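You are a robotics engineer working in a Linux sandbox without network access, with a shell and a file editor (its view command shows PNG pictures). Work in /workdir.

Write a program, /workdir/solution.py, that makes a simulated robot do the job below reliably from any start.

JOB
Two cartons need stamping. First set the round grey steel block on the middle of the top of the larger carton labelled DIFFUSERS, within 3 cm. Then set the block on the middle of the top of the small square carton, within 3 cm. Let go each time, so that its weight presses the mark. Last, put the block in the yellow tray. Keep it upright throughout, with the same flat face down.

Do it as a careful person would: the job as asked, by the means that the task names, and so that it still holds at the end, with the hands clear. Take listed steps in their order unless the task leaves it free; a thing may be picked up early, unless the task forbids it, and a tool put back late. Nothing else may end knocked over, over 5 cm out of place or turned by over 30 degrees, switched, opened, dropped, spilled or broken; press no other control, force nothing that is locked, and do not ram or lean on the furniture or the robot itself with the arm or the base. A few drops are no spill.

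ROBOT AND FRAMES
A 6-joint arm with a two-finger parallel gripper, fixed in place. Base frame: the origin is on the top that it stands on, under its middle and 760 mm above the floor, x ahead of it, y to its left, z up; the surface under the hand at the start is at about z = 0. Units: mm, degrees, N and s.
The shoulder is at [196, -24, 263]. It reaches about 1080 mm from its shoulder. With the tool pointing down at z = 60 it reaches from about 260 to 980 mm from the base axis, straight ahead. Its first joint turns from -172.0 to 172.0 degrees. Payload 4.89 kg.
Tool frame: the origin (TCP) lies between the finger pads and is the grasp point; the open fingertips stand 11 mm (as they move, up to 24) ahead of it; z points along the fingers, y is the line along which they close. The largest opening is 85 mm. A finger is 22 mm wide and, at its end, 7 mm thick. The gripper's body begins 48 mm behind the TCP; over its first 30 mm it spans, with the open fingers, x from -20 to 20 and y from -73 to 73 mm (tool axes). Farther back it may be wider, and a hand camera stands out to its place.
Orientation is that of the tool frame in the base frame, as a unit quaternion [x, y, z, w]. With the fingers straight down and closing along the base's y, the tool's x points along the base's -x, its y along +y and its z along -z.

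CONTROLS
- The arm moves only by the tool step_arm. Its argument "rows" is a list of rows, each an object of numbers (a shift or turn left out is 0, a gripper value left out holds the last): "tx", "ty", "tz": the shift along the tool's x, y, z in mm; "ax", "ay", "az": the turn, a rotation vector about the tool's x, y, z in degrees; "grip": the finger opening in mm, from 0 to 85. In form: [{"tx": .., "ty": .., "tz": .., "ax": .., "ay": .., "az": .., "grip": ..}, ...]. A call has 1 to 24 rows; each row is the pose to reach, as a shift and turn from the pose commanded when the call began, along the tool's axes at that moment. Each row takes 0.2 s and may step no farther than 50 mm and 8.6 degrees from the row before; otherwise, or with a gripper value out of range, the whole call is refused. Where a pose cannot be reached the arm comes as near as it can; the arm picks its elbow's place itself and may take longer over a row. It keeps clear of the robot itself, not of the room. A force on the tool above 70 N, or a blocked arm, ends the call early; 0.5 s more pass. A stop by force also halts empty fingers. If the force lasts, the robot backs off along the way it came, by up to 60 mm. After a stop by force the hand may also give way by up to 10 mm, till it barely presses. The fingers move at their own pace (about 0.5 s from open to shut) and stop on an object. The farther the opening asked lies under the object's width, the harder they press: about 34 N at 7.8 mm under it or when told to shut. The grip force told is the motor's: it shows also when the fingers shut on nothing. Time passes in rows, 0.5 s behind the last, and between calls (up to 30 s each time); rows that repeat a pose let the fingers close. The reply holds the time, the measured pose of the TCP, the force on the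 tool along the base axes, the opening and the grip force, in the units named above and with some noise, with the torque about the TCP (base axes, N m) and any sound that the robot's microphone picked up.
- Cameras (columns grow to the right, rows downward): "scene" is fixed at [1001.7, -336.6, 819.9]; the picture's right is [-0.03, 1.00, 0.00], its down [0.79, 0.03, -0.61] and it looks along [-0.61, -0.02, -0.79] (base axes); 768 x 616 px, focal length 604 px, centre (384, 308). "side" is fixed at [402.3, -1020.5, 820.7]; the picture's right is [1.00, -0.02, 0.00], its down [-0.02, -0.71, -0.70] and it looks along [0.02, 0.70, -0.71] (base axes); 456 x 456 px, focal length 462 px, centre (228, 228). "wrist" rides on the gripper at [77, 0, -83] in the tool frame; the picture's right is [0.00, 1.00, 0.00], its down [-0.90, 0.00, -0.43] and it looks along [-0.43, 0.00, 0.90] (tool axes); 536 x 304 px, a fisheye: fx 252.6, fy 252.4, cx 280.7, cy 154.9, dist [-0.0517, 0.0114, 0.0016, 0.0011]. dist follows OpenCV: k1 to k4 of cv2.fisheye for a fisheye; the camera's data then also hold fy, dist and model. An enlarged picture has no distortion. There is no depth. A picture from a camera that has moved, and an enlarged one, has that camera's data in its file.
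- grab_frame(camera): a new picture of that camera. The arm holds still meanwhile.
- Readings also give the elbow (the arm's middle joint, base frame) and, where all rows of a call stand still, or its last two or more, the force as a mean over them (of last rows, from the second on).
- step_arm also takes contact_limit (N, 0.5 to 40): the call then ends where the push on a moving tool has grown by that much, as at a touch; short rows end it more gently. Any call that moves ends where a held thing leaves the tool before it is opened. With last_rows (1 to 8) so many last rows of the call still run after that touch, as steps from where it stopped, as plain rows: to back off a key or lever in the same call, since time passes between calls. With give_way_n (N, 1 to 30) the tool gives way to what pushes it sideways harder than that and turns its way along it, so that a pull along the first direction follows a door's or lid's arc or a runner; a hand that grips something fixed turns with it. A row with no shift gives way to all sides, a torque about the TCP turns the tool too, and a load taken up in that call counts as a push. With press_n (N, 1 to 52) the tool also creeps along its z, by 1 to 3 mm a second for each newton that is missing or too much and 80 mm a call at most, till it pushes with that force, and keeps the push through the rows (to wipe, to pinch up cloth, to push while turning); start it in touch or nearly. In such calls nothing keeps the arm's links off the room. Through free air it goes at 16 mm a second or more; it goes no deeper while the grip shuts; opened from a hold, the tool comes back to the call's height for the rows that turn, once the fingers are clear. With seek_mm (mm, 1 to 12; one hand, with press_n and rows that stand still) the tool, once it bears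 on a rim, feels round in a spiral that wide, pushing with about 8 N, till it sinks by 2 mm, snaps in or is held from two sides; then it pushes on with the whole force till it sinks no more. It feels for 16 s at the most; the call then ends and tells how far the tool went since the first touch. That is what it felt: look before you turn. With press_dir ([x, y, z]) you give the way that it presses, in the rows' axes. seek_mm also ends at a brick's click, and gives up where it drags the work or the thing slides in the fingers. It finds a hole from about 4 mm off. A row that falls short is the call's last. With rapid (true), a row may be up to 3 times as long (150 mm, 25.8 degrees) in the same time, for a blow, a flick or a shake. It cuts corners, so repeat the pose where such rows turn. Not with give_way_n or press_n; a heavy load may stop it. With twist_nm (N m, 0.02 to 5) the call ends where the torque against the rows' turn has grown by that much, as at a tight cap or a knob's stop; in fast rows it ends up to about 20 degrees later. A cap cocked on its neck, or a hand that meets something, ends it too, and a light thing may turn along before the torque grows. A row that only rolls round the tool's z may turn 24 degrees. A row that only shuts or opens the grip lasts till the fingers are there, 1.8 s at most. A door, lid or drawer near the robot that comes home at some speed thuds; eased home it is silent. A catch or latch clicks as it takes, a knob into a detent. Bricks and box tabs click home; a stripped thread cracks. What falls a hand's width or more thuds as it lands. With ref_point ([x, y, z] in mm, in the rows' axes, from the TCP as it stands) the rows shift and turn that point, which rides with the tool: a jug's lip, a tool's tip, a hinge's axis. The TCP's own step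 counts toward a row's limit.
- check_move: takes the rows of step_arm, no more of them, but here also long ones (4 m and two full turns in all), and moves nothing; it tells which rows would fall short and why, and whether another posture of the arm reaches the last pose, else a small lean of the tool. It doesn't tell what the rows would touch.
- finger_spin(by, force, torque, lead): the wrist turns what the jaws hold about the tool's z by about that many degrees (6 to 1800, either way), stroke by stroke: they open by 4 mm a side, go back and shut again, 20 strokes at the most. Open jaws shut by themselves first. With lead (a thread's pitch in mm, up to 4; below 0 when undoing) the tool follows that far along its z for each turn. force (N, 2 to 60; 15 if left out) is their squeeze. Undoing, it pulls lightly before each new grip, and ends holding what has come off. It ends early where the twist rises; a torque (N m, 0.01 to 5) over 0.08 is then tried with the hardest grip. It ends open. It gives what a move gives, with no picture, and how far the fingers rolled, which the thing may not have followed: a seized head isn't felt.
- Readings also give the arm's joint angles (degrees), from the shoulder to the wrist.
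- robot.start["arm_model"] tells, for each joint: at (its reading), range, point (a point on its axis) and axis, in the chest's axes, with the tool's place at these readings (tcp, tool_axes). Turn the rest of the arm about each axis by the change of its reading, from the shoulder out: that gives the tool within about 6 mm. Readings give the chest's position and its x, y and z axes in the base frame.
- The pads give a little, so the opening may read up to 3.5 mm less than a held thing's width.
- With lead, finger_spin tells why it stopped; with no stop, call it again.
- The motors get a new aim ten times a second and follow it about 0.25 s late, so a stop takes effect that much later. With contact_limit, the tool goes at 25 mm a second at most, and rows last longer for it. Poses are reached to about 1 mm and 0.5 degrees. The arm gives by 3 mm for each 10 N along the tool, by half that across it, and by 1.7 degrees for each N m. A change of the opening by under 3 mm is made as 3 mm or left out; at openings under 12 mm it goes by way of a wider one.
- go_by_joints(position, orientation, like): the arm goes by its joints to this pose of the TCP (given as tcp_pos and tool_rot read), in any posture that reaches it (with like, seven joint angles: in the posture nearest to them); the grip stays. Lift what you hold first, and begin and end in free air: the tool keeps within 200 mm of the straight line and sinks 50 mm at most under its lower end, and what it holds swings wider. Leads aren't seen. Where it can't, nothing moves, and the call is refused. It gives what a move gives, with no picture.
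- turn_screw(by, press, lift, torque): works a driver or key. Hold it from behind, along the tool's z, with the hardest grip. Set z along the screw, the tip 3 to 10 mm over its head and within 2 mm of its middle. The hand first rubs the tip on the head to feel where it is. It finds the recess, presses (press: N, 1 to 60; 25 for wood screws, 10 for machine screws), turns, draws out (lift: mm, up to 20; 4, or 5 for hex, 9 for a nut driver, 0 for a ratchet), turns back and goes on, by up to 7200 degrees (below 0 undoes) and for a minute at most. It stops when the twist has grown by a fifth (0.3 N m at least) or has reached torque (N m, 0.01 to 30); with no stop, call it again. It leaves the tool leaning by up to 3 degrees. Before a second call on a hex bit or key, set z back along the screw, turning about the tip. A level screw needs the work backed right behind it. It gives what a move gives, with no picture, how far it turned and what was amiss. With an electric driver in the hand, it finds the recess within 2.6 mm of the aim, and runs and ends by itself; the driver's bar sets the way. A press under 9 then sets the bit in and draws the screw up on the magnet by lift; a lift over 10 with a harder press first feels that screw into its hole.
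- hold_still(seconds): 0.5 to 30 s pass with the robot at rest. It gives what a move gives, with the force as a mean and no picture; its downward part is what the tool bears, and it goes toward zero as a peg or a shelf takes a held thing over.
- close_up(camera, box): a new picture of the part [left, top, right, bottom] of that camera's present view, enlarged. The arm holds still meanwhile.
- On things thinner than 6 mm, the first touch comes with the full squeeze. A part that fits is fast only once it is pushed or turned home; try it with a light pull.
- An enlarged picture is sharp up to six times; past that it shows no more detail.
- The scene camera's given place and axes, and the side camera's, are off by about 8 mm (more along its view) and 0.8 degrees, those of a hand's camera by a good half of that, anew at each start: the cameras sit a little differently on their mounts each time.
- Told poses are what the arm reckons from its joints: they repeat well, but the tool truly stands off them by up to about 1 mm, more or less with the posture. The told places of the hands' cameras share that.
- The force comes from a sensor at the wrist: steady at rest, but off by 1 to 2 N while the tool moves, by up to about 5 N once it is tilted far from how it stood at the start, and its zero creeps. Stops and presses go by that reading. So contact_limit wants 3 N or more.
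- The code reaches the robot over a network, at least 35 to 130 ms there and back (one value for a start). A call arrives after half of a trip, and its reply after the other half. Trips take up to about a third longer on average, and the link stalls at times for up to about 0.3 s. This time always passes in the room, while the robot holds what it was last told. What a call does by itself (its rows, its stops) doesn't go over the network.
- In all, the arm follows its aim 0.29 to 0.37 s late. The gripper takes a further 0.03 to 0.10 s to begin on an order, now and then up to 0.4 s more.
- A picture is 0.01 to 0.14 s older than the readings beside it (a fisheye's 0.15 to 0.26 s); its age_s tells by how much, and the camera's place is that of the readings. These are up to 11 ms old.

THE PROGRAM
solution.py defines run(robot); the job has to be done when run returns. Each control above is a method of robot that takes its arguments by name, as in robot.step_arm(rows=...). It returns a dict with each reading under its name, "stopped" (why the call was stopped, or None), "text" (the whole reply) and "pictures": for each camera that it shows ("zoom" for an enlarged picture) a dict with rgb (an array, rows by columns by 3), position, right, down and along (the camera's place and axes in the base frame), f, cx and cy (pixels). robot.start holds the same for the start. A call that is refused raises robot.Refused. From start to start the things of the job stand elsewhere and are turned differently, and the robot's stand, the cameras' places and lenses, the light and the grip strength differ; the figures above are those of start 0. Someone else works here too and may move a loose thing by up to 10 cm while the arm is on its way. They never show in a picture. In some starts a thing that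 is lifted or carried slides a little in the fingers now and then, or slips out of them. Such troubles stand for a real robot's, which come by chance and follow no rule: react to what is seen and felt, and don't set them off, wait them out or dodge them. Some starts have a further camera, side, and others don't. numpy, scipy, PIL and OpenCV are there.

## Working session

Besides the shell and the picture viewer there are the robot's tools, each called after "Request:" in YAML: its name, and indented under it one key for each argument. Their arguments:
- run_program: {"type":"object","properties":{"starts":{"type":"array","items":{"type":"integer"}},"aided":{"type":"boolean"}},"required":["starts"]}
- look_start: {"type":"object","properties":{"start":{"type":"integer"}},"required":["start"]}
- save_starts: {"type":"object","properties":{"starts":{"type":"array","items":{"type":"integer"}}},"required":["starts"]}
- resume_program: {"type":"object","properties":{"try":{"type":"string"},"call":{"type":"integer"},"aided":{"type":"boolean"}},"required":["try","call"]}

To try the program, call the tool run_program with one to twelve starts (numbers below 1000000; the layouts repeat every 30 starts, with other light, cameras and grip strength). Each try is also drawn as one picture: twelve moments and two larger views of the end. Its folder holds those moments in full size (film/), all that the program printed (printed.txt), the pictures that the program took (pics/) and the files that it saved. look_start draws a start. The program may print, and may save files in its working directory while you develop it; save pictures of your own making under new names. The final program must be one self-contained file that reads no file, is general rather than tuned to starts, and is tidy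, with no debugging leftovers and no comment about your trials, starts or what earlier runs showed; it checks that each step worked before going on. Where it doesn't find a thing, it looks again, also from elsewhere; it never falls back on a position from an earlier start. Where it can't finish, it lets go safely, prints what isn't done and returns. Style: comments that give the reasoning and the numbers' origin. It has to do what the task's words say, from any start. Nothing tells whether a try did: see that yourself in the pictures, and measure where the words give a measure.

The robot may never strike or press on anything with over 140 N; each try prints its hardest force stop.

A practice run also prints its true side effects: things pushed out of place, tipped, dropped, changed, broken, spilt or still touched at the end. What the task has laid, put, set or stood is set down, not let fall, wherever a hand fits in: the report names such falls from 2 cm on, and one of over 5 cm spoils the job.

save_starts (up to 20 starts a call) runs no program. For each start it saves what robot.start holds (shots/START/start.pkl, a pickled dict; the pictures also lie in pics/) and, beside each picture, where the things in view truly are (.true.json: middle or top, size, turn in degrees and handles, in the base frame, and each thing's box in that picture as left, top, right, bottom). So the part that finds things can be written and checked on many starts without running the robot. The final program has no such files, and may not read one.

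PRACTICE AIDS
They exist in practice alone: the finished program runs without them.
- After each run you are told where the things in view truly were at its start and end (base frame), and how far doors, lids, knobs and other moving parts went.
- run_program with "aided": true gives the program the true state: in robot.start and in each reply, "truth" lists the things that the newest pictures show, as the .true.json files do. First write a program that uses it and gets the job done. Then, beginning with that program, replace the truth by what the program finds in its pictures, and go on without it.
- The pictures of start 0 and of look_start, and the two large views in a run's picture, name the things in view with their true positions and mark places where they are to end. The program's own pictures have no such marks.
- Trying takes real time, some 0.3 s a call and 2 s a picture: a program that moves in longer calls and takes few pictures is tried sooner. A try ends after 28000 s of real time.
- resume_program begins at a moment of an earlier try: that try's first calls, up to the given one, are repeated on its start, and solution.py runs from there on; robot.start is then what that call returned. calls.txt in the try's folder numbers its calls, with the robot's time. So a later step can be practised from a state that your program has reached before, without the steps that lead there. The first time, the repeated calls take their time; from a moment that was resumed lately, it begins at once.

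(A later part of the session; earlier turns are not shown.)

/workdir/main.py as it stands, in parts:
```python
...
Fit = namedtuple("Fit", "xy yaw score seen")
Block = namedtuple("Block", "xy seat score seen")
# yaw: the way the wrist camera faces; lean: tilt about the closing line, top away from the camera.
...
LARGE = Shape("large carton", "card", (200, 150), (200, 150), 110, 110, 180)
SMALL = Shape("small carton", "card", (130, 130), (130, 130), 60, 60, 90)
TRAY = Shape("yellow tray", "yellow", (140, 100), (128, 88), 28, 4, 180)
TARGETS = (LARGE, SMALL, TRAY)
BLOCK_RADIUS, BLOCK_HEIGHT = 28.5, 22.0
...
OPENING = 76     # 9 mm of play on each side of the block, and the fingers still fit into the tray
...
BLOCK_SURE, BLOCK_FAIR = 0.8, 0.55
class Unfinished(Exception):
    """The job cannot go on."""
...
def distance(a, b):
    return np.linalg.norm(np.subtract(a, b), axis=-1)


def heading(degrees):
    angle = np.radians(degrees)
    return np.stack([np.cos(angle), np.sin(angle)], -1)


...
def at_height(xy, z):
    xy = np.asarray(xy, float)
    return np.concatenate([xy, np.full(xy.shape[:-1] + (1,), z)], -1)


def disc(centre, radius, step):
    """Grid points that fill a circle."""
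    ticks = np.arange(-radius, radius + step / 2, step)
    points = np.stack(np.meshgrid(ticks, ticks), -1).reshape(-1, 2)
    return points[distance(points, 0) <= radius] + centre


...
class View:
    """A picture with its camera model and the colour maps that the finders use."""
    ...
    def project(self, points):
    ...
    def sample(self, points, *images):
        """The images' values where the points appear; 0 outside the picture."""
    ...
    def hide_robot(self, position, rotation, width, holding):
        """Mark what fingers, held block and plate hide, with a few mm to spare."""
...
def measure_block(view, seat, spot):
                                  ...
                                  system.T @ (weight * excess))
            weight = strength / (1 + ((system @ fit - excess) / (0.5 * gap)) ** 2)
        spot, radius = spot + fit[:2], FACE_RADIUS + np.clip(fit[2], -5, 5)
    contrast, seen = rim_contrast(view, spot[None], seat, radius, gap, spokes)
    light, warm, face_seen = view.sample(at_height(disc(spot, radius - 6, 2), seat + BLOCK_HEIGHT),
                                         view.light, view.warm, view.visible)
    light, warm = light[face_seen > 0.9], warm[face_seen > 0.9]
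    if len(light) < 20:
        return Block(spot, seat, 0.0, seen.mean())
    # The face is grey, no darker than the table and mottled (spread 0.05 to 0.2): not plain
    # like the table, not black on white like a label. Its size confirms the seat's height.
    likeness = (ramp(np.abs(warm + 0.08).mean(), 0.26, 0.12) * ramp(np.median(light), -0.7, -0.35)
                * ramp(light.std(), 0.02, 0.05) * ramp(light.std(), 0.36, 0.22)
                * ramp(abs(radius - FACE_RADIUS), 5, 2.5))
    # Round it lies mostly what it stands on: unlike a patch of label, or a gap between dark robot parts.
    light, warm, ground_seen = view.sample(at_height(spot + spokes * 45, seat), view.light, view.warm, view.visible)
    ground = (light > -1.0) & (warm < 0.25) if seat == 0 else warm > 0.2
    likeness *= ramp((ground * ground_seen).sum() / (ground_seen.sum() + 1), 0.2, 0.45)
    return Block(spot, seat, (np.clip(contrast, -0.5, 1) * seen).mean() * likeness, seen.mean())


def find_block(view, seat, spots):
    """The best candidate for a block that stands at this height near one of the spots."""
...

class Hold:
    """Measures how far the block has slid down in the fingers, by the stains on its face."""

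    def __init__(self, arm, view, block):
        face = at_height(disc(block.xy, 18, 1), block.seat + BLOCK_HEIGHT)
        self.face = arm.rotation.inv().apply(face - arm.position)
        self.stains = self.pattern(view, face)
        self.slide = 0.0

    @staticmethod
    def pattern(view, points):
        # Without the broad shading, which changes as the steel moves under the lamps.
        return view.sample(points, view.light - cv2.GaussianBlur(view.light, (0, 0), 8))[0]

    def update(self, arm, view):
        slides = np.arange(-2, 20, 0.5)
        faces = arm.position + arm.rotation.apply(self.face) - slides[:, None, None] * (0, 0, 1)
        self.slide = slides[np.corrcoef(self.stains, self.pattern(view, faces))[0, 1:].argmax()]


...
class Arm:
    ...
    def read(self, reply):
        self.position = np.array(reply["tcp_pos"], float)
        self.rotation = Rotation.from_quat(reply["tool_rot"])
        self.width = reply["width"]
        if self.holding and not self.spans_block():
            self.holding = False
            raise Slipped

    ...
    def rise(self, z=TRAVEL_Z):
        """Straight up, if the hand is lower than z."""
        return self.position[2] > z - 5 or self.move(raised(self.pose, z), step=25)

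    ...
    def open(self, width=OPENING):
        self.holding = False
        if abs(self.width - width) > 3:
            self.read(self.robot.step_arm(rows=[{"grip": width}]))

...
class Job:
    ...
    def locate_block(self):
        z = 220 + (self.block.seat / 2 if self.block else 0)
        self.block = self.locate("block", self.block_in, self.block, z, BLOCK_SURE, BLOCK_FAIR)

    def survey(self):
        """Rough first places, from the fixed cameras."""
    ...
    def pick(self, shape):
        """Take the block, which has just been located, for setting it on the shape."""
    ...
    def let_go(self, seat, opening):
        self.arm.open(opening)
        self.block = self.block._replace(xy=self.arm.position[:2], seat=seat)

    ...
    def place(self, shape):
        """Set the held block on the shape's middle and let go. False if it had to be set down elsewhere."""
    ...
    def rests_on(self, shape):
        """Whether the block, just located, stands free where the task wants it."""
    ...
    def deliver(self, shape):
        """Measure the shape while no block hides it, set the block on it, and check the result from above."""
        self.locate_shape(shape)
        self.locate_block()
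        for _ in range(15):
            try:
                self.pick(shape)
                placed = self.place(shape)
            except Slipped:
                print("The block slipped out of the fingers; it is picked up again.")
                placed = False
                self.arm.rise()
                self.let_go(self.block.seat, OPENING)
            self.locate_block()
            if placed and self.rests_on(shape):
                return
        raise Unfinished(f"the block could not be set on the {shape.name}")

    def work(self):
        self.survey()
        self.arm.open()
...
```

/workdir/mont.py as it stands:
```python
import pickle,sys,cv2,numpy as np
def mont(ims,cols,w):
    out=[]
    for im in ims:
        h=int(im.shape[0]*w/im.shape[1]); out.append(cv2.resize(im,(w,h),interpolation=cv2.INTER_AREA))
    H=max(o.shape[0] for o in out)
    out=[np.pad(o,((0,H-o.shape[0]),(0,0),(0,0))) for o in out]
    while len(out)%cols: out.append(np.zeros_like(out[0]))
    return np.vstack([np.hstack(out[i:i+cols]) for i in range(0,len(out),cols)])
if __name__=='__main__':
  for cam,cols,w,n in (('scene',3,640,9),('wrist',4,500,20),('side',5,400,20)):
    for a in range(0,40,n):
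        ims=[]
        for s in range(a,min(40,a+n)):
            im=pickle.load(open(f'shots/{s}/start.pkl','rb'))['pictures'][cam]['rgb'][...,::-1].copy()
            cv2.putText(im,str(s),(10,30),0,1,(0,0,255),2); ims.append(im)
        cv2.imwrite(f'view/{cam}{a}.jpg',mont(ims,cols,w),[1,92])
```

```bash
cd /workdir && cat > face.py <<'EOF'
import pickle,sys,glob,numpy as np,cv2
from main import *
from mont import mont
def face(view, block, turns=(0,)):
    pts=disc(np.zeros(2),22,1)
    out=[]
    rot=np.stack([np.stack([heading(t),heading(t+90)]) for t in turns])
    P=at_height(block.xy+pts@rot, block.seat+BLOCK_HEIGHT)
    pix=distance(P[0,0],view.eye)/view.lens['f']
    img=cv2.GaussianBlur(view.light,(0,0),1.0/pix)
    v=view.sample(P,img)[0]
    A=np.c_[np.ones(len(pts)),pts,pts**2,pts[:,0]*pts[:,1]]
    return v-(A@np.linalg.lstsq(A,v.T,rcond=None)[0]).T
ims=[]
for d in sorted(sum((glob.glob(f'runs/{p}*') for p in sys.argv[1:]),[])):
    L=pickle.load(open(d+'/log.pkl','rb')); ref=None; out=[]
    for tag,r in L:
        if 'wrist' not in r['pictures']: continue
        T={t['name']:t for t in r['truth']}; b=T.get('steel bench block'); st=r['state']
        if not b or st['width']<62 or st['tcp_pos'][2]<180 or distance(b['centre'][:2],st['tcp_pos'][:2])>60: continue
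        v=View(r['pictures']['wrist']); v.hide_robot(np.array(st['tcp_pos']),Rotation.from_quat(st['tool_rot']),st['width'],False)
        f=find_block(v,b['centre'][2]-11,disc(np.array(b['centre'][:2]),15,3))
        if not f or f.score<0.55: continue
        if ref is None: ref=face(v,f)[0]; continue
        c=np.corrcoef(ref,face(v,f,np.arange(0,360,4)))[0,1:].max()
        out.append(f"{c:.2f}{'F' if b['tilt']>90 else ''}")
    print(d,' '.join(out))
EOF
OMP_NUM_THREADS=1 python3 face.py 013 014 012 007
```

```text
runs/007_start31 0.99 0.99 0.99 1.00 0.96 0.98 0.99
runs/007_start36 0.99 0.98 0.99 0.99 0.98 0.98 0.99
runs/007_start37 0.99 0.99 0.98 0.99 0.98 0.99 0.98
runs/007_start41 0.99 0.90 0.97 0.99 0.98 0.99 0.99 0.98 0.98 0.98
runs/007_start42 1.00 0.99 0.99 1.00 0.97 0.95 0.98
runs/007_start45 0.99 0.99 0.98 0.99 0.95 0.98 0.98
runs/007_start49 0.99 0.99 0.99 0.95 0.97 0.94 0.99 0.98
runs/007_start51 
runs/007_start52 0.99 0.99 0.99 0.99 0.98 0.98 0.99
runs/007_start53 1.00 0.97 0.99 1.00 0.92 0.93 0.92 0.93 0.96 0.99 0.98 0.99 0.98 0.98
runs/007_start55 0.99 0.99 0.98 0.99 0.98 0.99 0.99 0.98
runs/007_start56 0.99 0.99 0.99 0.99 0.99 0.99 0.99 0.98 0.99 0.99 0.99
runs/012_start41 0.99 0.90 0.98 0.99 0.99 0.97 0.98 0.98 0.98 0.99 0.98 0.98 0.98
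runs/012_start51 0.99 0.99 0.99 0.99 0.97 0.98 0.99 0.98 0.97
runs/012_start53 0.99 0.97 0.99 0.99 0.92 0.96 0.96 0.97 0.97 0.96 0.96 0.95 0.95 0.90 0.95 0.93 0.93 0.94 0.94 0.96 0.99
runs/012_start55 0.97 0.99 0.97 0.98 0.98 0.98 0.98 0.95 0.95 0.96 0.98 0.97 0.96
runs/013_start31 0.99 0.99 0.99 0.98 0.99 0.99 0.99 0.99 0.99 0.99 0.99 0.98 0.99
runs/013_start34 0.99 0.99 0.97 0.99 0.98 0.99 0.34F 0.38F 0.34F 0.40F
runs/013_start36 0.96 0.94 0.96 0.95 0.96 0.94 0.95 0.94
runs/013_start42 1.00 0.99 0.99 1.00 0.43F 0.41F 0.40F 0.40F 0.42F 0.41F 0.39F 0.40F 0.39F 0.42F 0.41F 0.41F 0.44F
runs/013_start45 0.99 0.97 0.98 0.99 0.99 0.99 0.99 0.98
runs/013_start52 0.99 0.99 0.99 0.99
runs/014_start66 1.00 0.99 0.98 0.99 0.98 0.98 0.97 0.97 0.98
runs/014_start67 0.99 0.98 0.99 0.99 0.99 0.95 0.97 0.99 0.99 0.97
runs/014_start72 0.99 0.99 0.99 0.99 0.96 0.96 0.98 0.97 0.97 0.98
runs/014_start79 0.99 0.99 0.98 0.99 0.99 0.97 0.98 0.99 0.99 0.99
runs/014_start82 1.00 0.99 0.99 1.00 1.00 0.99 0.99 0.98 0.98 0.99
runs/014_start83 1.00 0.99 0.99 1.00 0.97 0.96 0.97 0.96 0.97 0.97 0.99
runs/014_start85 0.99 0.98 0.99 0.99 0.99 0.99 0.98 0.99 0.97
runs/014_start86 0.99 0.99 0.99 1.00 0.99 0.99 0.99 0.98 0.99 0.99 0.98
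```

```bash
cd /workdir && sed -e 's/^    pts=disc(np.zeros(2),22,1)/    pts=disc(np.zeros(2),18,1)/' -e 's/^    pix=.*/    return Hold.pattern(view,P)/' face.py > face2.py && OMP_NUM_THREADS=1 python3 face2.py 013 014 012
```

```text
runs/012_start41 0.99 0.88 0.97 0.99 0.99 0.95 0.96 0.97 0.97 0.97 0.97 0.97 0.96
runs/012_start51 0.99 0.98 0.98 0.99 0.96 0.97 0.98 0.98 0.96
runs/012_start53 0.99 0.96 0.98 0.99 0.89 0.93 0.95 0.96 0.96 0.94 0.94 0.94 0.94 0.86 0.93 0.91 0.91 0.93 0.92 0.95 0.99
runs/012_start55 0.97 0.98 0.95 0.97 0.97 0.97 0.98 0.93 0.93 0.94 0.96 0.96 0.94
runs/013_start31 0.99 0.98 0.98 0.97 0.98 0.98 0.98 0.99 0.99 0.96 0.98 0.95 0.98
runs/013_start34 0.98 0.99 0.96 0.99 0.98 0.99 0.49F 0.52F 0.44F 0.46F
runs/013_start36 0.94 0.91 0.95 0.93 0.93 0.92 0.93 0.91
runs/013_start42 1.00 0.98 0.98 0.99 0.47F 0.48F 0.52F 0.49F 0.51F 0.52F 0.49F 0.50F 0.50F 0.48F 0.48F 0.52F 0.60F
runs/013_start45 0.99 0.96 0.97 0.99 0.99 0.98 0.98 0.97
runs/013_start52 0.99 0.97 0.98 0.99
runs/014_start66 0.99 0.99 0.96 0.99 0.97 0.97 0.96 0.96 0.97
runs/014_start67 0.99 0.97 0.98 0.99 0.98 0.91 0.94 0.98 0.98 0.96
runs/014_start72 0.98 0.98 0.98 0.99 0.94 0.94 0.97 0.96 0.96 0.99
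runs/014_start79 0.99 0.98 0.97 0.99 0.99 0.95 0.95 0.98 0.98 0.98
runs/014_start82 1.00 0.98 0.98 0.99 0.99 0.98 0.97 0.98 0.98 0.99
runs/014_start83 1.00 0.99 0.98 1.00 0.95 0.94 0.96 0.95 0.97 0.96 0.98
runs/014_start85 0.98 0.97 0.98 0.99 0.97 0.97 0.98 0.98 0.97
runs/014_start86 0.99 0.98 0.98 0.99 0.99 0.99 0.97 0.97 0.98 0.98 0.97
```

```bash
cd /workdir && cp main.py main_v3.py && python3 - <<'EOF'
s=open('main.py').read()
def rep(a,b):
    global s
    assert s.count(a)==1,(s.count(a),a)
    s=s.replace(a,b)
rep('Block = namedtuple("Block", "xy seat score seen")','Block = namedtuple("Block", "xy seat score view")')
rep('return Block(spot, seat, 0.0, seen.mean())','return Block(spot, seat, 0.0, view)')
rep('.mean() * likeness, seen.mean())','.mean() * likeness, view)')
rep('''class Hold:
    """Measures how far the block has slid down in the fingers, by the stains on its face."""

    def __init__(self, arm, view, block):
        face = at_height(disc(block.xy, 18, 1), block.seat + BLOCK_HEIGHT)
        self.face = arm.rotation.inv().apply(face - arm.position)
        self.stains = self.pattern(view, face)
        self.slide = 0.0

    @staticmethod
    def pattern(view, points):
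        # Without the broad shading, which changes as the steel moves under the lamps.
        return view.sample(points, view.light - cv2.GaussianBlur(view.light, (0, 0), 8))[0]

    def update(self, arm, view):
        slides = np.arange(-2, 20, 0.5)
        faces = arm.position + arm.rotation.apply(self.face) - slides[:, None, None] * (0, 0, 1)
        self.slide = slides[np.corrcoef(self.stains, self.pattern(view, faces))[0, 1:].argmax()]
''','''def face_points(block, turn=0):
    """A grid on the block's top face, well inside its rim."""
    return at_height(block.xy + disc(0, 18, 1) @ heading([turn, turn + 90]), block.seat + BLOCK_HEIGHT)


def stains(view, points):
    """The steel's pattern, without the broad shading, which changes as it moves under the lamps."""
    return view.sample(points, view.light - cv2.GaussianBlur(view.light, (0, 0), 8))[0]


def turned_over(before, after):
    """Whether two clear sightings of the block show different faces."""
    turns = np.array([face_points(after, turn) for turn in range(0, 360, 4)])
    matches = np.corrcoef(stains(before.view, face_points(before)), stains(after.view, turns))[0, 1:]
    # At the right turn a face correlates with itself by over 0.85, with another by about 0.5.
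    return min(before.score, after.score) > BLOCK_SURE and matches.max() < 0.6


class Hold:
    """Measures how far the block has slid down in the fingers, by the stains on its face."""

    def __init__(self, arm, view, block):
        self.face = arm.rotation.inv().apply(face_points(block) - arm.position)
        self.stains = stains(view, face_points(block))
        self.slide = 0.0

    def update(self, arm, view):
        slides = np.arange(-2, 20, 0.5)
        faces = arm.position + arm.rotation.apply(self.face) - slides[:, None, None] * (0, 0, 1)
        self.slide = slides[np.corrcoef(self.stains, stains(view, faces))[0, 1:].argmax()]
''')
rep('''        for _ in range(15):
            try:
                self.pick(shape)
                placed = self.place(shape)
            except Slipped:
                print("The block slipped out of the fingers; it is picked up again.")
                placed = False
                self.arm.rise()
                self.let_go(self.block.seat, OPENING)
            self.locate_block()
            if placed and self.rests_on(shape):
                return
''','''        for _ in range(15):
            before = self.block
            try:
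                self.pick(shape)
                placed = self.place(shape)
            except Slipped:
                print("The block slipped out of the fingers.")
                placed = False
                self.arm.rise()
                self.let_go(self.block.seat, OPENING)
            self.locate_block()
            if placed and self.rests_on(shape):
                return
            if turned_over(before, self.block):
                raise Unfinished("the block has fallen on its other face")
''')
open('main.py','w').write(s)
EOF
grep -n "\.seen" main.py
cat > noside.py <<'EOF'
import pickle,json,glob,numpy as np,sys
from main import *
class R: pass
for n in range(30):
    st=pickle.load(open(f'shots/{n}/start.pkl','rb')); st['pictures'].pop('side',None)
    r=R(); r.start=st; j=Job(r); j.survey()
    T={}
    for f in glob.glob(f'shots/{n}/pics/*.true.json'):
        d=json.load(open(f)); d=d if isinstance(d,list) else d.get('things',d)
        for t in d: T[t['name']]=t
    N = {LARGE: 'stock box', SMALL: 'small cardboard box', TRAY: 'yellow parts tray'}
    print(n,[ (int(distance(j.fits[s].xy,T[N[s]]['centre'][:2])) if s in j.fits else None) for s in TARGETS], int(distance(j.block.xy,T['steel bench block']['centre'][:2])) if j.block and 'steel bench block' in T else None)
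EOF
OMP_NUM_THREADS=1 python3 noside.py
```

```text
613:            if fit and fit.score > SHAPE_SURE and fit.score > 0.7 * fit.seen:
0 [10, 5, 6] 3
1 [32, 20, 26] 26
2 [12, 12, 14] 12
3 [7, 11, 9] 9
4 [15, 11, 20] 13
5 [6, 12, 3] 6
6 [10, 14, 11] 11
7 [12, 7, 21] 14
8 [9, 6, 8] 8
9 [20, 25, 22] 22
10 [1, 4, 3] 5
11 [6, 4, 8] 7
12 [4, 4, 10] 2
13 [18, 19, 12] 15
14 [6, 6, 3] 6
15 [14, 14, 13] 12
16 [12, 16, 15] 17
17 [18, 12, 15] 16
18 [18, 12, 10] 10
19 [6, 6, 7] 7
20 [19, 14, 26] 18
21 [18, 15, 14] 13
22 [17, 7, 15] 18
23 [17, 18, 18] 19
24 [27, 19, 15] 15
25 [0, 3, 3] 9
26 [27, 17, 19] 19
27 [6, 8, 4] 5
28 [3, 9, 10] 12
29 [21, 23, 27] 33
```

```bash
cd /workdir && cp main.py solution.py && python3 -c "import solution" && ls runs/014_start83 runs/014_start83/pics | head -30; head -30 runs/014_start83/calls.txt | cut -c1-220
```

```text
runs/014_start83:
calls.txt
film
film.png
log.pkl
pics
printed.txt
solution.py
trace.txt

runs/014_start83/pics:
000_scene.json
000_scene.png
000_side.json
000_side.png
000_wrist.json
000_wrist.png
005_wrist.json
005_wrist.png
008_wrist.json
008_wrist.png
011_wrist.json
011_wrist.png
015_wrist.json
015_wrist.png
018_wrist.json
018_wrist.png
023_wrist.json
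023_wrist.png
026_wrist.json
1 2.8 s step_arm
2 2.8 s check_move
3 5.5 s step_arm
4 5.5 s grab_frame
5 6.1 s check_move
6 7.0 s step_arm
7 7.1 s grab_frame
8 7.3 s check_move
9 9.8 s step_arm
10 9.9 s grab_frame
11 10.3 s check_move
12 11.8 s step_arm
13 11.8 s grab_frame
14 12.1 s check_move
15 16.2 s step_arm
16 16.2 s grab_frame
17 17.4 s step_arm
18 17.5 s check_move
19 18.8 s step_arm
20 18.8 s grab_frame
21 19.2 s check_move
22 22.3 s step_arm
23 22.3 s grab_frame
24 22.8 s check_move
25 25.2 s step_arm
26 25.3 s grab_frame
27 25.6 s check_move
28 30.1 s step_arm
29 30.2 s grab_frame
30 30.6 s check_move
```

Request:
run_program:
  starts: [1020,1021,1022,1023,1024,1025,1026,1027,1028,1029]

```text
start 1020: the program ran to its end; ended at 162 s after 152 calls; force stops 0; side effects: none; picture: runs/015_start1020/film.png
truly, at the start (base frame, mm): steel bench block middle [522.0, -304.0, 11.0], turned 78.0 degrees; stock box middle [326.0, -566.0, 55.0], turned -129.0 degrees; small cardboard box middle [667.0, -443.0, 30.0], turned -8.0 degrees; yellow parts tray middle [290.0, -301.0, 14.0], turned 84.0 degrees
truly, at the end (base frame, mm): steel bench block middle [290.0, -301.0, 15.0], turned 79.0 degrees; stock box middle [326.0, -566.0, 55.0], turned -129.0 degrees; small cardboard box middle [667.0, -443.0, 30.0], turned -8.0 degrees; yellow parts tray middle [290.0, -301.0, 14.0], turned 85.0 degrees; insulating tape roll middle [632.0, -236.0, 9.0], turned 135.0 degrees
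The block was set down and let go: large carton.
The block was set down and let go: small carton.
The block was set down and let go: yellow tray.

start 1021: the program ran to its end; ended at 142 s after 138 calls; force stops 0; side effects: none; picture: runs/015_start1021/film.png
truly, at the start (base frame, mm): steel bench block middle [354.0, -117.0, 11.0], turned 170.0 degrees; stock box middle [339.0, -652.0, 55.0], turned 39.0 degrees; small cardboard box middle [646.0, -392.0, 30.0], turned -159.0 degrees; yellow parts tray middle [453.0, -305.0, 14.0], turned -69.0 degrees
truly, at the end (base frame, mm): steel bench block middle [451.0, -306.0, 15.0], turned -147.0 degrees; stock box middle [339.0, -652.0, 55.0], turned 39.0 degrees; small cardboard box middle [646.0, -392.0, 30.0], turned -159.0 degrees; yellow parts tray middle [453.0, -305.0, 14.0], turned -69.0 degrees; insulating tape roll middle [598.0, -202.0, 9.0], turned 135.0 degrees
The block was set down and let go: large carton.
The block was set down and let go: small carton.
The block was set down and let go: yellow tray.

start 1022: the program ran to its end; ended at 197 s after 220 calls; force stops 0; side effects: none; picture: runs/015_start1022/film.png
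truly, at the start (base frame, mm): steel bench block middle [568.0, -156.0, 11.0], turned -48.0 degrees; stock box middle [468.0, -621.0, 55.0], turned -137.0 degrees; small cardboard box middle [451.0, -395.0, 30.0], turned 144.0 degrees; yellow parts tray middle [277.0, -324.0, 14.0], turned -39.0 degrees; insulating tape roll middle [489.0, -93.0, 9.0], turned 135.0 degrees
truly, at the end (base frame, mm): steel bench block middle [276.0, -327.0, 15.0], turned 171.0 degrees; stock box middle [468.0, -621.0, 55.0], turned -137.0 degrees; small cardboard box middle [451.0, -395.0, 30.0], turned 144.0 degrees; yellow parts tray middle [277.0, -324.0, 14.0], turned -39.0 degrees; insulating tape roll middle [489.0, -93.0, 9.0], turned 135.0 degrees
The block slipped out of the fingers.
The block slipped out of the fingers.
The block slipped out of the fingers.
The block was set down and let go: large carton.
The block slipped out of the fingers.
The block was set down and let go: small carton.
The block was set down and let go: yellow tray.

start 1023: the program ran to its end; ended at 178 s after 187 calls; force stops 0; side effects: none; picture: runs/015_start1023/film.png
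truly, at the start (base frame, mm): steel bench block middle [565.0, -442.0, 11.0], turned 112.0 degrees; stock box middle [450.0, -689.0, 55.0], turned -93.0 degrees; small cardboard box middle [668.0, -303.0, 30.0], turned 79.0 degrees; yellow parts tray middle [389.0, -263.0, 14.0], turned 171.0 degrees; insulating tape roll middle [588.0, -192.0, 9.0], turned 135.0 degrees
truly, at the end (base frame, mm): steel bench block middle [388.0, -261.0, 15.0], turned 126.0 degrees; stock box middle [450.0, -689.0, 55.0], turned -93.0 degrees; small cardboard box middle [668.0, -303.0, 30.0], turned 79.0 degrees; yellow parts tray middle [389.0, -263.0, 14.0], turned 171.0 degrees; insulating tape roll middle [588.0, -192.0, 9.0], turned 135.0 degrees
The block was set down and let go: large carton.
The block slipped out of the fingers.
The block slipped out of the fingers.
The block was set down and let go: small carton.
The block slipped out of the fingers.
The block was set down and let go: yellow tray.

start 1024: the program ran to its end; ended at 168 s after 170 calls; force stops 0; side effects: none; picture: runs/015_start1024/film.png
truly, at the start (base frame, mm): steel bench block middle [431.0, -452.0, 11.0], turned 148.0 degrees; stock box middle [376.0, -694.0, 55.0], turned 141.0 degrees; small cardboard box middle [636.0, -271.0, 30.0], turned 171.0 degrees; yellow parts tray middle [171.0, -488.0, 14.0], turned -122.0 degrees; insulating tape roll middle [487.0, -206.0, 9.0], turned 135.0 degrees
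truly, at the end (base frame, mm): steel bench block middle [172.0, -491.0, 15.0], turned 173.0 degrees; stock box middle [376.0, -694.0, 55.0], turned 141.0 degrees; small cardboard box middle [636.0, -271.0, 30.0], turned 171.0 degrees; yellow parts tray middle [171.0, -488.0, 14.0], turned -122.0 degrees
The block slipped out of the fingers.
The block was set down and let go: large carton.
The block was set down and let go: small carton.
The block was set down and let go: yellow tray.

start 1025: the program ran to its end; ended at 129 s after 130 calls; force stops 0; side effects: none; picture: runs/015_start1025/film.png
truly, at the start (base frame, mm): steel bench block middle [370.0, -339.0, 11.0], turned -128.0 degrees; stock box middle [365.0, -576.0, 55.0], turned 151.0 degrees; small cardboard box middle [527.0, -458.0, 30.0], turned 35.0 degrees; yellow parts tray middle [197.0, -406.0, 14.0], turned -50.0 degrees; insulating tape roll middle [573.0, -247.0, 9.0], turned 135.0 degrees
truly, at the end (base frame, mm): steel bench block middle [196.0, -407.0, 15.0], turned 139.0 degrees; stock box middle [365.0, -576.0, 55.0], turned 151.0 degrees; small cardboard box middle [528.0, -458.0, 30.0], turned 35.0 degrees; yellow parts tray middle [197.0, -406.0, 14.0], turned -50.0 degrees
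The block was set down and let go: large carton.
The block was set down and let go: small carton.
The block was set down and let go: yellow tray.

start 1026: the program ran to its end; ended at 152 s after 158 calls; force stops 0; side effects: none; picture: runs/015_start1026/film.png
truly, at the start (base frame, mm): steel bench block middle [226.0, -247.0, 11.0], turned 53.0 degrees; stock box middle [496.0, -606.0, 55.0], turned -29.0 degrees; small cardboard box middle [687.0, -326.0, 30.0], turned 67.0 degrees; yellow parts tray middle [304.0, -383.0, 14.0], turned 36.0 degrees; insulating tape roll middle [484.0, -209.0, 9.0], turned 135.0 degrees
truly, at the end (base frame, mm): steel bench block middle [303.0, -383.0, 15.0], turned 59.0 degrees; stock box middle [496.0, -606.0, 55.0], turned -29.0 degrees; small cardboard box middle [687.0, -326.0, 30.0], turned 67.0 degrees; yellow parts tray middle [304.0, -384.0, 14.0], turned 36.0 degrees; insulating tape roll middle [484.0, -209.0, 9.0], turned 135.0 degrees
The block was set down and let go: large carton.
The block was set down and let go: small carton.
The block slipped out of the fingers.
The block was set down and let go: yellow tray.

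start 1027: the program ran to its end; ended at 261 s after 260 calls; force stops 0; side effects: none; picture: runs/015_start1027/film.png
truly, at the start (base frame, mm): steel bench block middle [370.0, -89.0, 11.0], turned -43.0 degrees; stock box middle [744.0, -299.0, 55.0], turned -21.0 degrees; small cardboard box middle [753.0, 71.0, 30.0], turned 67.0 degrees; yellow parts tray middle [135.0, -283.0, 14.0], turned -162.0 degrees
truly, at the end (base frame, mm): steel bench block middle [134.0, -283.0, 15.0], turned 146.0 degrees; stock box middle [744.0, -299.0, 55.0], turned -21.0 degrees; small cardboard box middle [753.0, 71.0, 30.0], turned 67.0 degrees; yellow parts tray middle [135.0, -283.0, 14.0], turned -162.0 degrees
The block slipped out of the fingers.
The block slipped out of the fingers.
The block slipped out of the fingers.
The block was set down and let go: large carton.
The block slipped out of the fingers.
The block was set down and let go: small carton.
The block slipped out of the fingers.
The block was set down and let go: yellow tray.

start 1028: the program ran to its end; ended at 240 s after 230 calls; force stops 0; side effects: none; picture: runs/015_start1028/film.png
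truly, at the start (base frame, mm): steel bench block middle [363.0, 131.0, 11.0], turned 167.0 degrees; stock box middle [523.0, -470.0, 55.0], turned 27.0 degrees; small cardboard box middle [667.0, -152.0, 30.0], turned -138.0 degrees; yellow parts tray middle [444.0, -116.0, 14.0], turned 0.0 degrees; insulating tape roll middle [507.0, 30.0, 9.0], turned 135.0 degrees
truly, at the end (base frame, mm): steel bench block middle [444.0, -115.0, 15.0], turned 30.0 degrees; stock box middle [523.0, -470.0, 55.0], turned 27.0 degrees; small cardboard box middle [667.0, -152.0, 30.0], turned -139.0 degrees; yellow parts tray middle [444.0, -116.0, 14.0], turned 0.0 degrees; insulating tape roll middle [507.0, 30.0, 9.0], turned 135.0 degrees
The block slipped out of the fingers.
The block slipped out of the fingers.
The block slipped out of the fingers.
The block was set down and let go: large carton.
The block was set down and let go: small carton.
The block slipped out of the fingers.
The block was set down and let go: yellow tray.

start 1029: the program ran to its end; ended at 144 s after 140 calls; force stops 0; side effects: none; picture: runs/015_start1029/film.png
truly, at the start (base frame, mm): steel bench block middle [349.0, -317.0, 11.0], turned -125.0 degrees; stock box middle [430.0, -659.0, 55.0], turned 139.0 degrees; small cardboard box middle [660.0, -247.0, 30.0], turned 1.0 degrees; yellow parts tray middle [144.0, -359.0, 14.0], turned -70.0 degrees; insulating tape roll middle [479.0, -214.0, 9.0], turned 135.0 degrees
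truly, at the end (base frame, mm): steel bench block middle [145.0, -360.0, 15.0], turned 124.0 degrees; stock box middle [430.0, -659.0, 55.0], turned 139.0 degrees; small cardboard box middle [660.0, -247.0, 30.0], turned 1.0 degrees; yellow parts tray middle [144.0, -359.0, 14.0], turned -70.0 degrees; insulating tape roll middle [479.0, -214.0, 9.0], turned 135.0 degrees
The block was set down and let go: large carton.
The block was set down and let go: small carton.
The block was set down and let go: yellow tray.
```

```bash
cd /workdir && cat runs/015_start1020/pics/005_wrist.json; ls runs/015_start1020 runs/015_start1020/film; head -5 runs/015_start1020/printed.txt; cat mont.py
```

```text
{"position": [470.3, -266.0, 302.4], "right": [0.5425, 0.8401, -0.003], "down": [0.7597, -0.4891, 0.4284], "along": [0.3584, -0.2347, -0.9036], "f": 252.6, "cx": 280.7, "cy": 154.9, "fy": 252.4, "dist": [-0.0517, 0.0114, 0.0016, 0.0011], "model": "fisheye", "age_s": 0.186}runs/015_start1020:
calls.txt
film
film.png
pics
printed.txt
solution.py

runs/015_start1020/film:
00_0s.png
01_12s.png
02_33s.png
03_47s.png
04_59s.png
05_72s.png
06_89s.png
07_101s.png
08_113s.png
09_126s.png
10_150s.png
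11_162s.png
The block was set down and let go: large carton.
The block was set down and let go: small carton.
The block was set down and let go: yellow tray.
import pickle,sys,cv2,numpy as np
def mont(ims,cols,w):
    out=[]
    for im in ims:
        h=int(im.shape[0]*w/im.shape[1]); out.append(cv2.resize(im,(w,h),interpolation=cv2.INTER_AREA))
    H=max(o.shape[0] for o in out)
    out=[np.pad(o,((0,H-o.shape[0]),(0,0),(0,0))) for o in out]
    while len(out)%cols: out.append(np.zeros_like(out[0]))
    return np.vstack([np.hstack(out[i:i+cols]) for i in range(0,len(out),cols)])
if __name__=='__main__':
  for cam,cols,w,n in (('scene',3,640,9),('wrist',4,500,20),('side',5,400,20)):
    for a in range(0,40,n):
        ims=[]
        for s in range(a,min(40,a+n)):
            im=pickle.load(open(f'shots/{s}/start.pkl','rb'))['pictures'][cam]['rgb'][...,::-1].copy()
            cv2.putText(im,str(s),(10,30),0,1,(0,0,255),2); ims.append(im)
        cv2.imwrite(f'view/{cam}{a}.jpg',mont(ims,cols,w),[1,92])
```

```bash
cd /workdir && cat > verify.py <<'EOF'
# usage: verify.py run  "start Lx Ly Sx Sy" ...   (true carton middles from the run report)
import sys,glob,json,numpy as np,cv2
from main import *
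from mont import mont
ims=[]
for spec in sys.argv[2:]:
    n,*v=spec.split(); v=np.array(v,float).reshape(-1,2); d=f'runs/{sys.argv[1]}_start{n}'
    times={int(l.split()[0]):float(l.split()[1]) for l in open(d+'/calls.txt') if l[0].isdigit()}
    out=[]
    for name,seat,xy in (('large',110,v[0]),('small',60,v[1])):
        for f in sorted(glob.glob(d+'/pics/*_wrist.json')):
            p=json.load(open(f)); eye=np.array(p['position'])
            if eye[2]<seat+230 or distance(eye[:2],xy)>160: continue
            bgr=cv2.imread(f[:-4]+'png'); p['rgb']=bgr[...,::-1]; view=View(p)
            b=find_block(view,seat,disc(xy,60,3))
            if b and b.score>0.8:
                k=int(f.split('/')[-1][:3]); off=distance(b.xy,xy); out.append(f'{name} {off:.1f} mm at {times.get(k-1)} s')
                big=cv2.resize(bgr,None,fx=2,fy=2,interpolation=cv2.INTER_CUBIC)
                ring=view.project(at_height(xy+heading(np.arange(0,360,10))*30,seat+22))*2
                cv2.polylines(big,[ring.astype(np.int32)],True,(0,255,0),1)
                c=(view.project(at_height(b.xy,seat+22))*2).astype(int); cv2.drawMarker(big,tuple(map(int,c)),(0,0,255),0,10,1)
                big=np.pad(big,((300,300),(300,300),(0,0))); crop=big[c[1]+300-220:c[1]+300+220,c[0]+300-250:c[0]+300+250].copy()
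                cv2.putText(crop,f'{n} {name} {off:.0f}mm',(8,30),0,.9,(255,0,0),2); ims.append(crop); break
        else: out.append(name+' NOT SEEN')
    print(n,'; '.join(out))
cv2.imwrite('view/verify.jpg',mont(ims,6 if len(ims)>20 else 4 if len(ims)<20 else 5,300),[1,92])
EOF
OMP_NUM_THREADS=1 python3 verify.py 015 "1020 326 -566 667 -443" "1021 339 -652 646 -392" "1022 468 -621 451 -395" "1023 450 -689 668 -303" "1024 376 -694 636 -271" "1025 365 -576 527 -458" "1026 496 -606 687 -326" "1027 744 -299 753 71" "1028 523 -470 667 -152" "1029 430 -659 660 -247"
```

```text
1020 large 3.6 mm at 99.9 s; small 9.1 mm at 141.1 s
1021 large 6.9 mm at 85.8 s; small 4.9 mm at 125.0 s
1022 large 9.4 mm at 144.1 s; small 3.6 mm at 187.0 s
1023 large 10.3 mm at 69.0 s; small 9.1 mm at 148.7 s
1024 large 5.2 mm at 107.4 s; small 3.4 mm at 147.4 s
1025 large 4.3 mm at 69.4 s; small 8.8 mm at 107.0 s
1026 large 6.7 mm at 76.4 s; small 6.6 mm at 114.1 s
1027 large 5.2 mm at 154.1 s; small 5.7 mm at 217.4 s
1028 large 3.7 mm at 173.1 s; small 6.2 mm at 209.4 s
1029 large 2.3 mm at 75.8 s; small 1.2 mm at 118.7 s
```

View /workdir/view/verify.jpg

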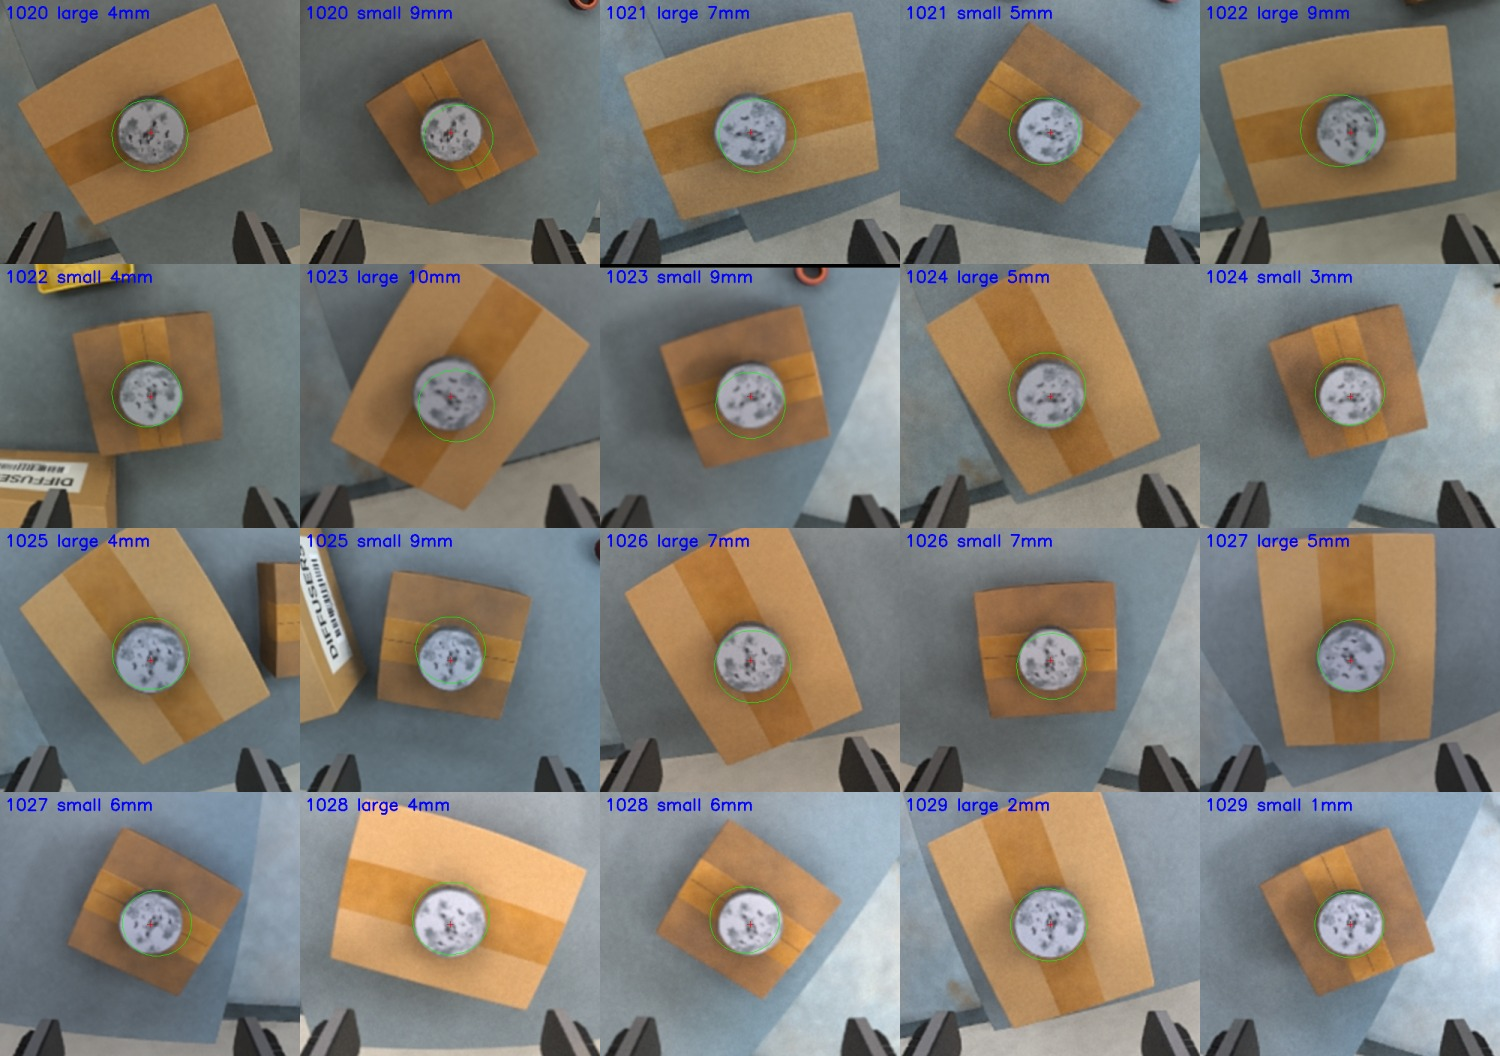

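Request:
run_program:
  starts: [1030,1031,1032,1033,1034,1035,1036,1037,1038,1039]

```text
start 1030: the program ran to its end; ended at 130 s after 134 calls; force stops 0; side effects: none; picture: runs/016_start1030/film.png
truly, at the start (base frame, mm): steel bench block middle [446.0, -151.0, 11.0], turned 178.0 degrees; stock box middle [423.0, -602.0, 55.0], turned -136.0 degrees; small cardboard box middle [518.0, -286.0, 30.0], turned 99.0 degrees; yellow parts tray middle [288.0, -324.0, 14.0], turned 32.0 degrees; insulating tape roll middle [615.0, -148.0, 9.0], turned 135.0 degrees
truly, at the end (base frame, mm): steel bench block middle [289.0, -323.0, 15.0], turned 170.0 degrees; stock box middle [423.0, -602.0, 55.0], turned -136.0 degrees; small cardboard box middle [518.0, -286.0, 30.0], turned 99.0 degrees; yellow parts tray middle [289.0, -324.0, 14.0], turned 32.0 degrees; insulating tape roll middle [615.0, -148.0, 9.0], turned 135.0 degrees
The block was set down and let go: large carton.
The block was set down and let go: small carton.
The block was set down and let go: yellow tray.

start 1031: the program ran to its end; ended at 258 s after 273 calls; force stops 0; side effects: bench block tipped; picture: runs/016_start1031/film.png
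truly, at the start (base frame, mm): steel bench block middle [60.0, 357.0, 11.0], turned -46.0 degrees; stock box middle [394.0, 491.0, 55.0], turned 139.0 degrees; small cardboard box middle [294.0, 817.0, 30.0], turned -64.0 degrees; yellow parts tray middle [90.0, 540.0, 14.0], turned 74.0 degrees
truly, at the end (base frame, mm): steel bench block middle [93.0, 539.0, 15.0], turned -83.0 degrees; stock box middle [395.0, 491.0, 55.0], turned 139.0 degrees; small cardboard box middle [295.0, 818.0, 30.0], turned -64.0 degrees; yellow parts tray middle [90.0, 539.0, 14.0], turned 74.0 degrees; insulating tape roll middle [42.0, 651.0, 9.0], turned -135.0 degrees
The block slipped out of the fingers.
The block was set down and let go: large carton.
The block was set down and let go: small carton.
The block slipped out of the fingers.
The block slipped out of the fingers.
The block was set down and let go: yellow tray.

start 1032: the program ran to its end; ended at 189 s after 201 calls; force stops 0; side effects: none; picture: runs/016_start1032/film.png
truly, at the start (base frame, mm): steel bench block middle [564.0, -540.0, 11.0], turned -163.0 degrees; stock box middle [380.0, -750.0, 55.0], turned -29.0 degrees; small cardboard box middle [663.0, -450.0, 30.0], turned 47.0 degrees; yellow parts tray middle [188.0, -479.0, 14.0], turned -35.0 degrees; insulating tape roll middle [610.0, -284.0, 9.0], turned 135.0 degrees
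truly, at the end (base frame, mm): steel bench block middle [188.0, -482.0, 15.0], turned -171.0 degrees; stock box middle [380.0, -750.0, 55.0], turned -29.0 degrees; small cardboard box middle [663.0, -450.0, 30.0], turned 47.0 degrees; yellow parts tray middle [188.0, -480.0, 14.0], turned -35.0 degrees
The block was set down and let go: large carton.
The block was set down and let go: small carton.
The block was set down and let go: yellow tray.

start 1033: the program ran to its end; ended at 155 s after 157 calls; force stops 0; side effects: none; picture: runs/016_start1033/film.png
truly, at the start (base frame, mm): steel bench block middle [323.0, 451.0, 11.0], turned 107.0 degrees; stock box middle [384.0, 793.0, 55.0], turned -57.0 degrees; small cardboard box middle [27.0, 624.0, 30.0], turned 150.0 degrees; yellow parts tray middle [366.0, 244.0, 14.0], turned 124.0 degrees; insulating tape roll middle [19.0, 490.0, 9.0], turned -90.0 degrees
truly, at the end (base frame, mm): steel bench block middle [366.0, 243.0, 15.0], turned 83.0 degrees; stock box middle [384.0, 793.0, 55.0], turned -57.0 degrees; small cardboard box middle [27.0, 624.0, 30.0], turned 150.0 degrees; yellow parts tray middle [366.0, 244.0, 14.0], turned 124.0 degrees
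The block was set down and let go: large carton.
The block was set down and let go: small carton.
The block slipped out of the fingers.
The block was set down and let go: yellow tray.

start 1034: the program ran to its end; ended at 174 s after 172 calls; force stops 0; side effects: none; picture: runs/016_start1034/film.png
truly, at the start (base frame, mm): steel bench block middle [509.0, -42.0, 11.0], turned 74.0 degrees; stock box middle [737.0, -280.0, 55.0], turned 86.0 degrees; small cardboard box middle [739.0, 44.0, 30.0], turned 86.0 degrees; yellow parts tray middle [430.0, -265.0, 14.0], turned -175.0 degrees; insulating tape roll middle [574.0, 80.0, 9.0], turned -180.0 degrees
truly, at the end (base frame, mm): steel bench block middle [430.0, -266.0, 15.0], turned -40.0 degrees; stock box middle [737.0, -280.0, 55.0], turned 86.0 degrees; small cardboard box middle [739.0, 44.0, 30.0], turned 86.0 degrees; yellow parts tray middle [430.0, -265.0, 14.0], turned -175.0 degrees; insulating tape roll middle [574.0, 80.0, 9.0], turned -180.0 degrees
The block slipped out of the fingers.
The block was set down and let go: large carton.
The block was set down and let go: small carton.
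The block slipped out of the fingers.
The block was set down and let go: yellow tray.

start 1035: the program ran to its end; ended at 146 s after 155 calls; force stops 0; side effects: none; picture: runs/016_start1035/film.png
truly, at the start (base frame, mm): steel bench block middle [-8.0, 384.0, 11.0], turned -49.0 degrees; stock box middle [551.0, 510.0, 55.0], turned 142.0 degrees; small cardboard box middle [387.0, 719.0, 30.0], turned 61.0 degrees; yellow parts tray middle [278.0, 431.0, 14.0], turned 0.0 degrees; insulating tape roll middle [45.0, 648.0, 9.0], turned -135.0 degrees
truly, at the end (base frame, mm): steel bench block middle [279.0, 428.0, 15.0], turned -56.0 degrees; stock box middle [551.0, 510.0, 55.0], turned 142.0 degrees; small cardboard box middle [387.0, 719.0, 30.0], turned 61.0 degrees; yellow parts tray middle [278.0, 431.0, 14.0], turned 0.0 degrees; insulating tape roll middle [45.0, 648.0, 9.0], turned -135.0 degrees
The block was set down and let go: large carton.
The block was set down and let go: small carton.
The block was set down and let go: yellow tray.

start 1036: the program ran to its end; ended at 143 s after 153 calls; force stops 0; side effects: bench block tipped; bench block was dropped, not set down; steel bench block was let fall 8 cm into its place; picture: runs/016_start1036/film.png
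truly, at the start (base frame, mm): steel bench block middle [493.0, 96.0, 11.0], turned 157.0 degrees; stock box middle [702.0, -349.0, 55.0], turned -100.0 degrees; small cardboard box middle [673.0, -51.0, 30.0], turned 141.0 degrees; yellow parts tray middle [304.0, -202.0, 14.0], turned -116.0 degrees
truly, at the end (base frame, mm): steel bench block middle [537.0, -168.0, 11.0], turned 146.0 degrees; stock box middle [702.0, -349.0, 55.0], turned -100.0 degrees; small cardboard box middle [673.0, -51.0, 30.0], turned 141.0 degrees; yellow parts tray middle [304.0, -202.0, 14.0], turned -116.0 degrees; insulating tape roll middle [393.0, 80.0, 9.0], turned -180.0 degrees
The block was set down and let go: large carton.
The block was set down and let go: small carton.
The block slipped out of the fingers.
The block slipped out of the fingers.
Stopped: the block has fallen on its other face. Not done: yellow tray.

start 1037: the program ran to its end; ended at 121 s after 143 calls; force stops 0; side effects: none; picture: runs/016_start1037/film.png
truly, at the start (base frame, mm): steel bench block middle [419.0, -347.0, 11.0], turned -144.0 degrees; stock box middle [344.0, -595.0, 55.0], turned -47.0 degrees; small cardboard box middle [569.0, -246.0, 30.0], turned 19.0 degrees; yellow parts tray middle [333.0, -234.0, 14.0], turned 45.0 degrees
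truly, at the end (base frame, mm): steel bench block middle [338.0, -594.0, 120.0], turned -165.0 degrees; stock box middle [344.0, -595.0, 55.0], turned -47.0 degrees; small cardboard box middle [569.0, -246.0, 30.0], turned 19.0 degrees; yellow parts tray middle [333.0, -234.0, 14.0], turned 45.0 degrees
The block was set down and let go: large carton.
Stopped: the block could not be gripped. Not done: small carton, yellow tray.

start 1038: the program ran to its end; ended at 142 s after 144 calls; force stops 0; side effects: none; picture: runs/016_start1038/film.png
truly, at the start (base frame, mm): steel bench block middle [324.0, 126.0, 11.0], turned -173.0 degrees; stock box middle [760.0, -329.0, 55.0], turned -99.0 degrees; small cardboard box middle [584.0, 110.0, 30.0], turned -10.0 degrees; yellow parts tray middle [287.0, -188.0, 14.0], turned -29.0 degrees
truly, at the end (base frame, mm): steel bench block middle [289.0, -186.0, 15.0], turned 51.0 degrees; stock box middle [760.0, -329.0, 55.0], turned -99.0 degrees; small cardboard box middle [584.0, 110.0, 30.0], turned -10.0 degrees; yellow parts tray middle [287.0, -188.0, 14.0], turned -29.0 degrees; insulating tape roll middle [410.0, 80.0, 9.0], turned -180.0 degrees
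The block was set down and let go: large carton.
The block was set down and let go: small carton.
The block was set down and let go: yellow tray.

start 1039: the program ran to its end; ended at 130 s after 126 calls; force stops 0; side effects: none; picture: runs/016_start1039/film.png
truly, at the start (base frame, mm): steel bench block middle [474.0, -402.0, 11.0], turned -65.0 degrees; stock box middle [506.0, -648.0, 55.0], turned -135.0 degrees; small cardboard box middle [591.0, -468.0, 30.0], turned 46.0 degrees; yellow parts tray middle [348.0, -515.0, 14.0], turned -16.0 degrees
truly, at the end (base frame, mm): steel bench block middle [349.0, -515.0, 15.0], turned -110.0 degrees; stock box middle [506.0, -648.0, 55.0], turned -135.0 degrees; small cardboard box middle [591.0, -468.0, 30.0], turned 46.0 degrees; yellow parts tray middle [348.0, -515.0, 14.0], turned -16.0 degrees; insulating tape roll middle [634.0, -238.0, 9.0], turned 135.0 degrees
The block was set down and let go: large carton.
The block was set down and let go: small carton.
The block was set down and let go: yellow tray.
```

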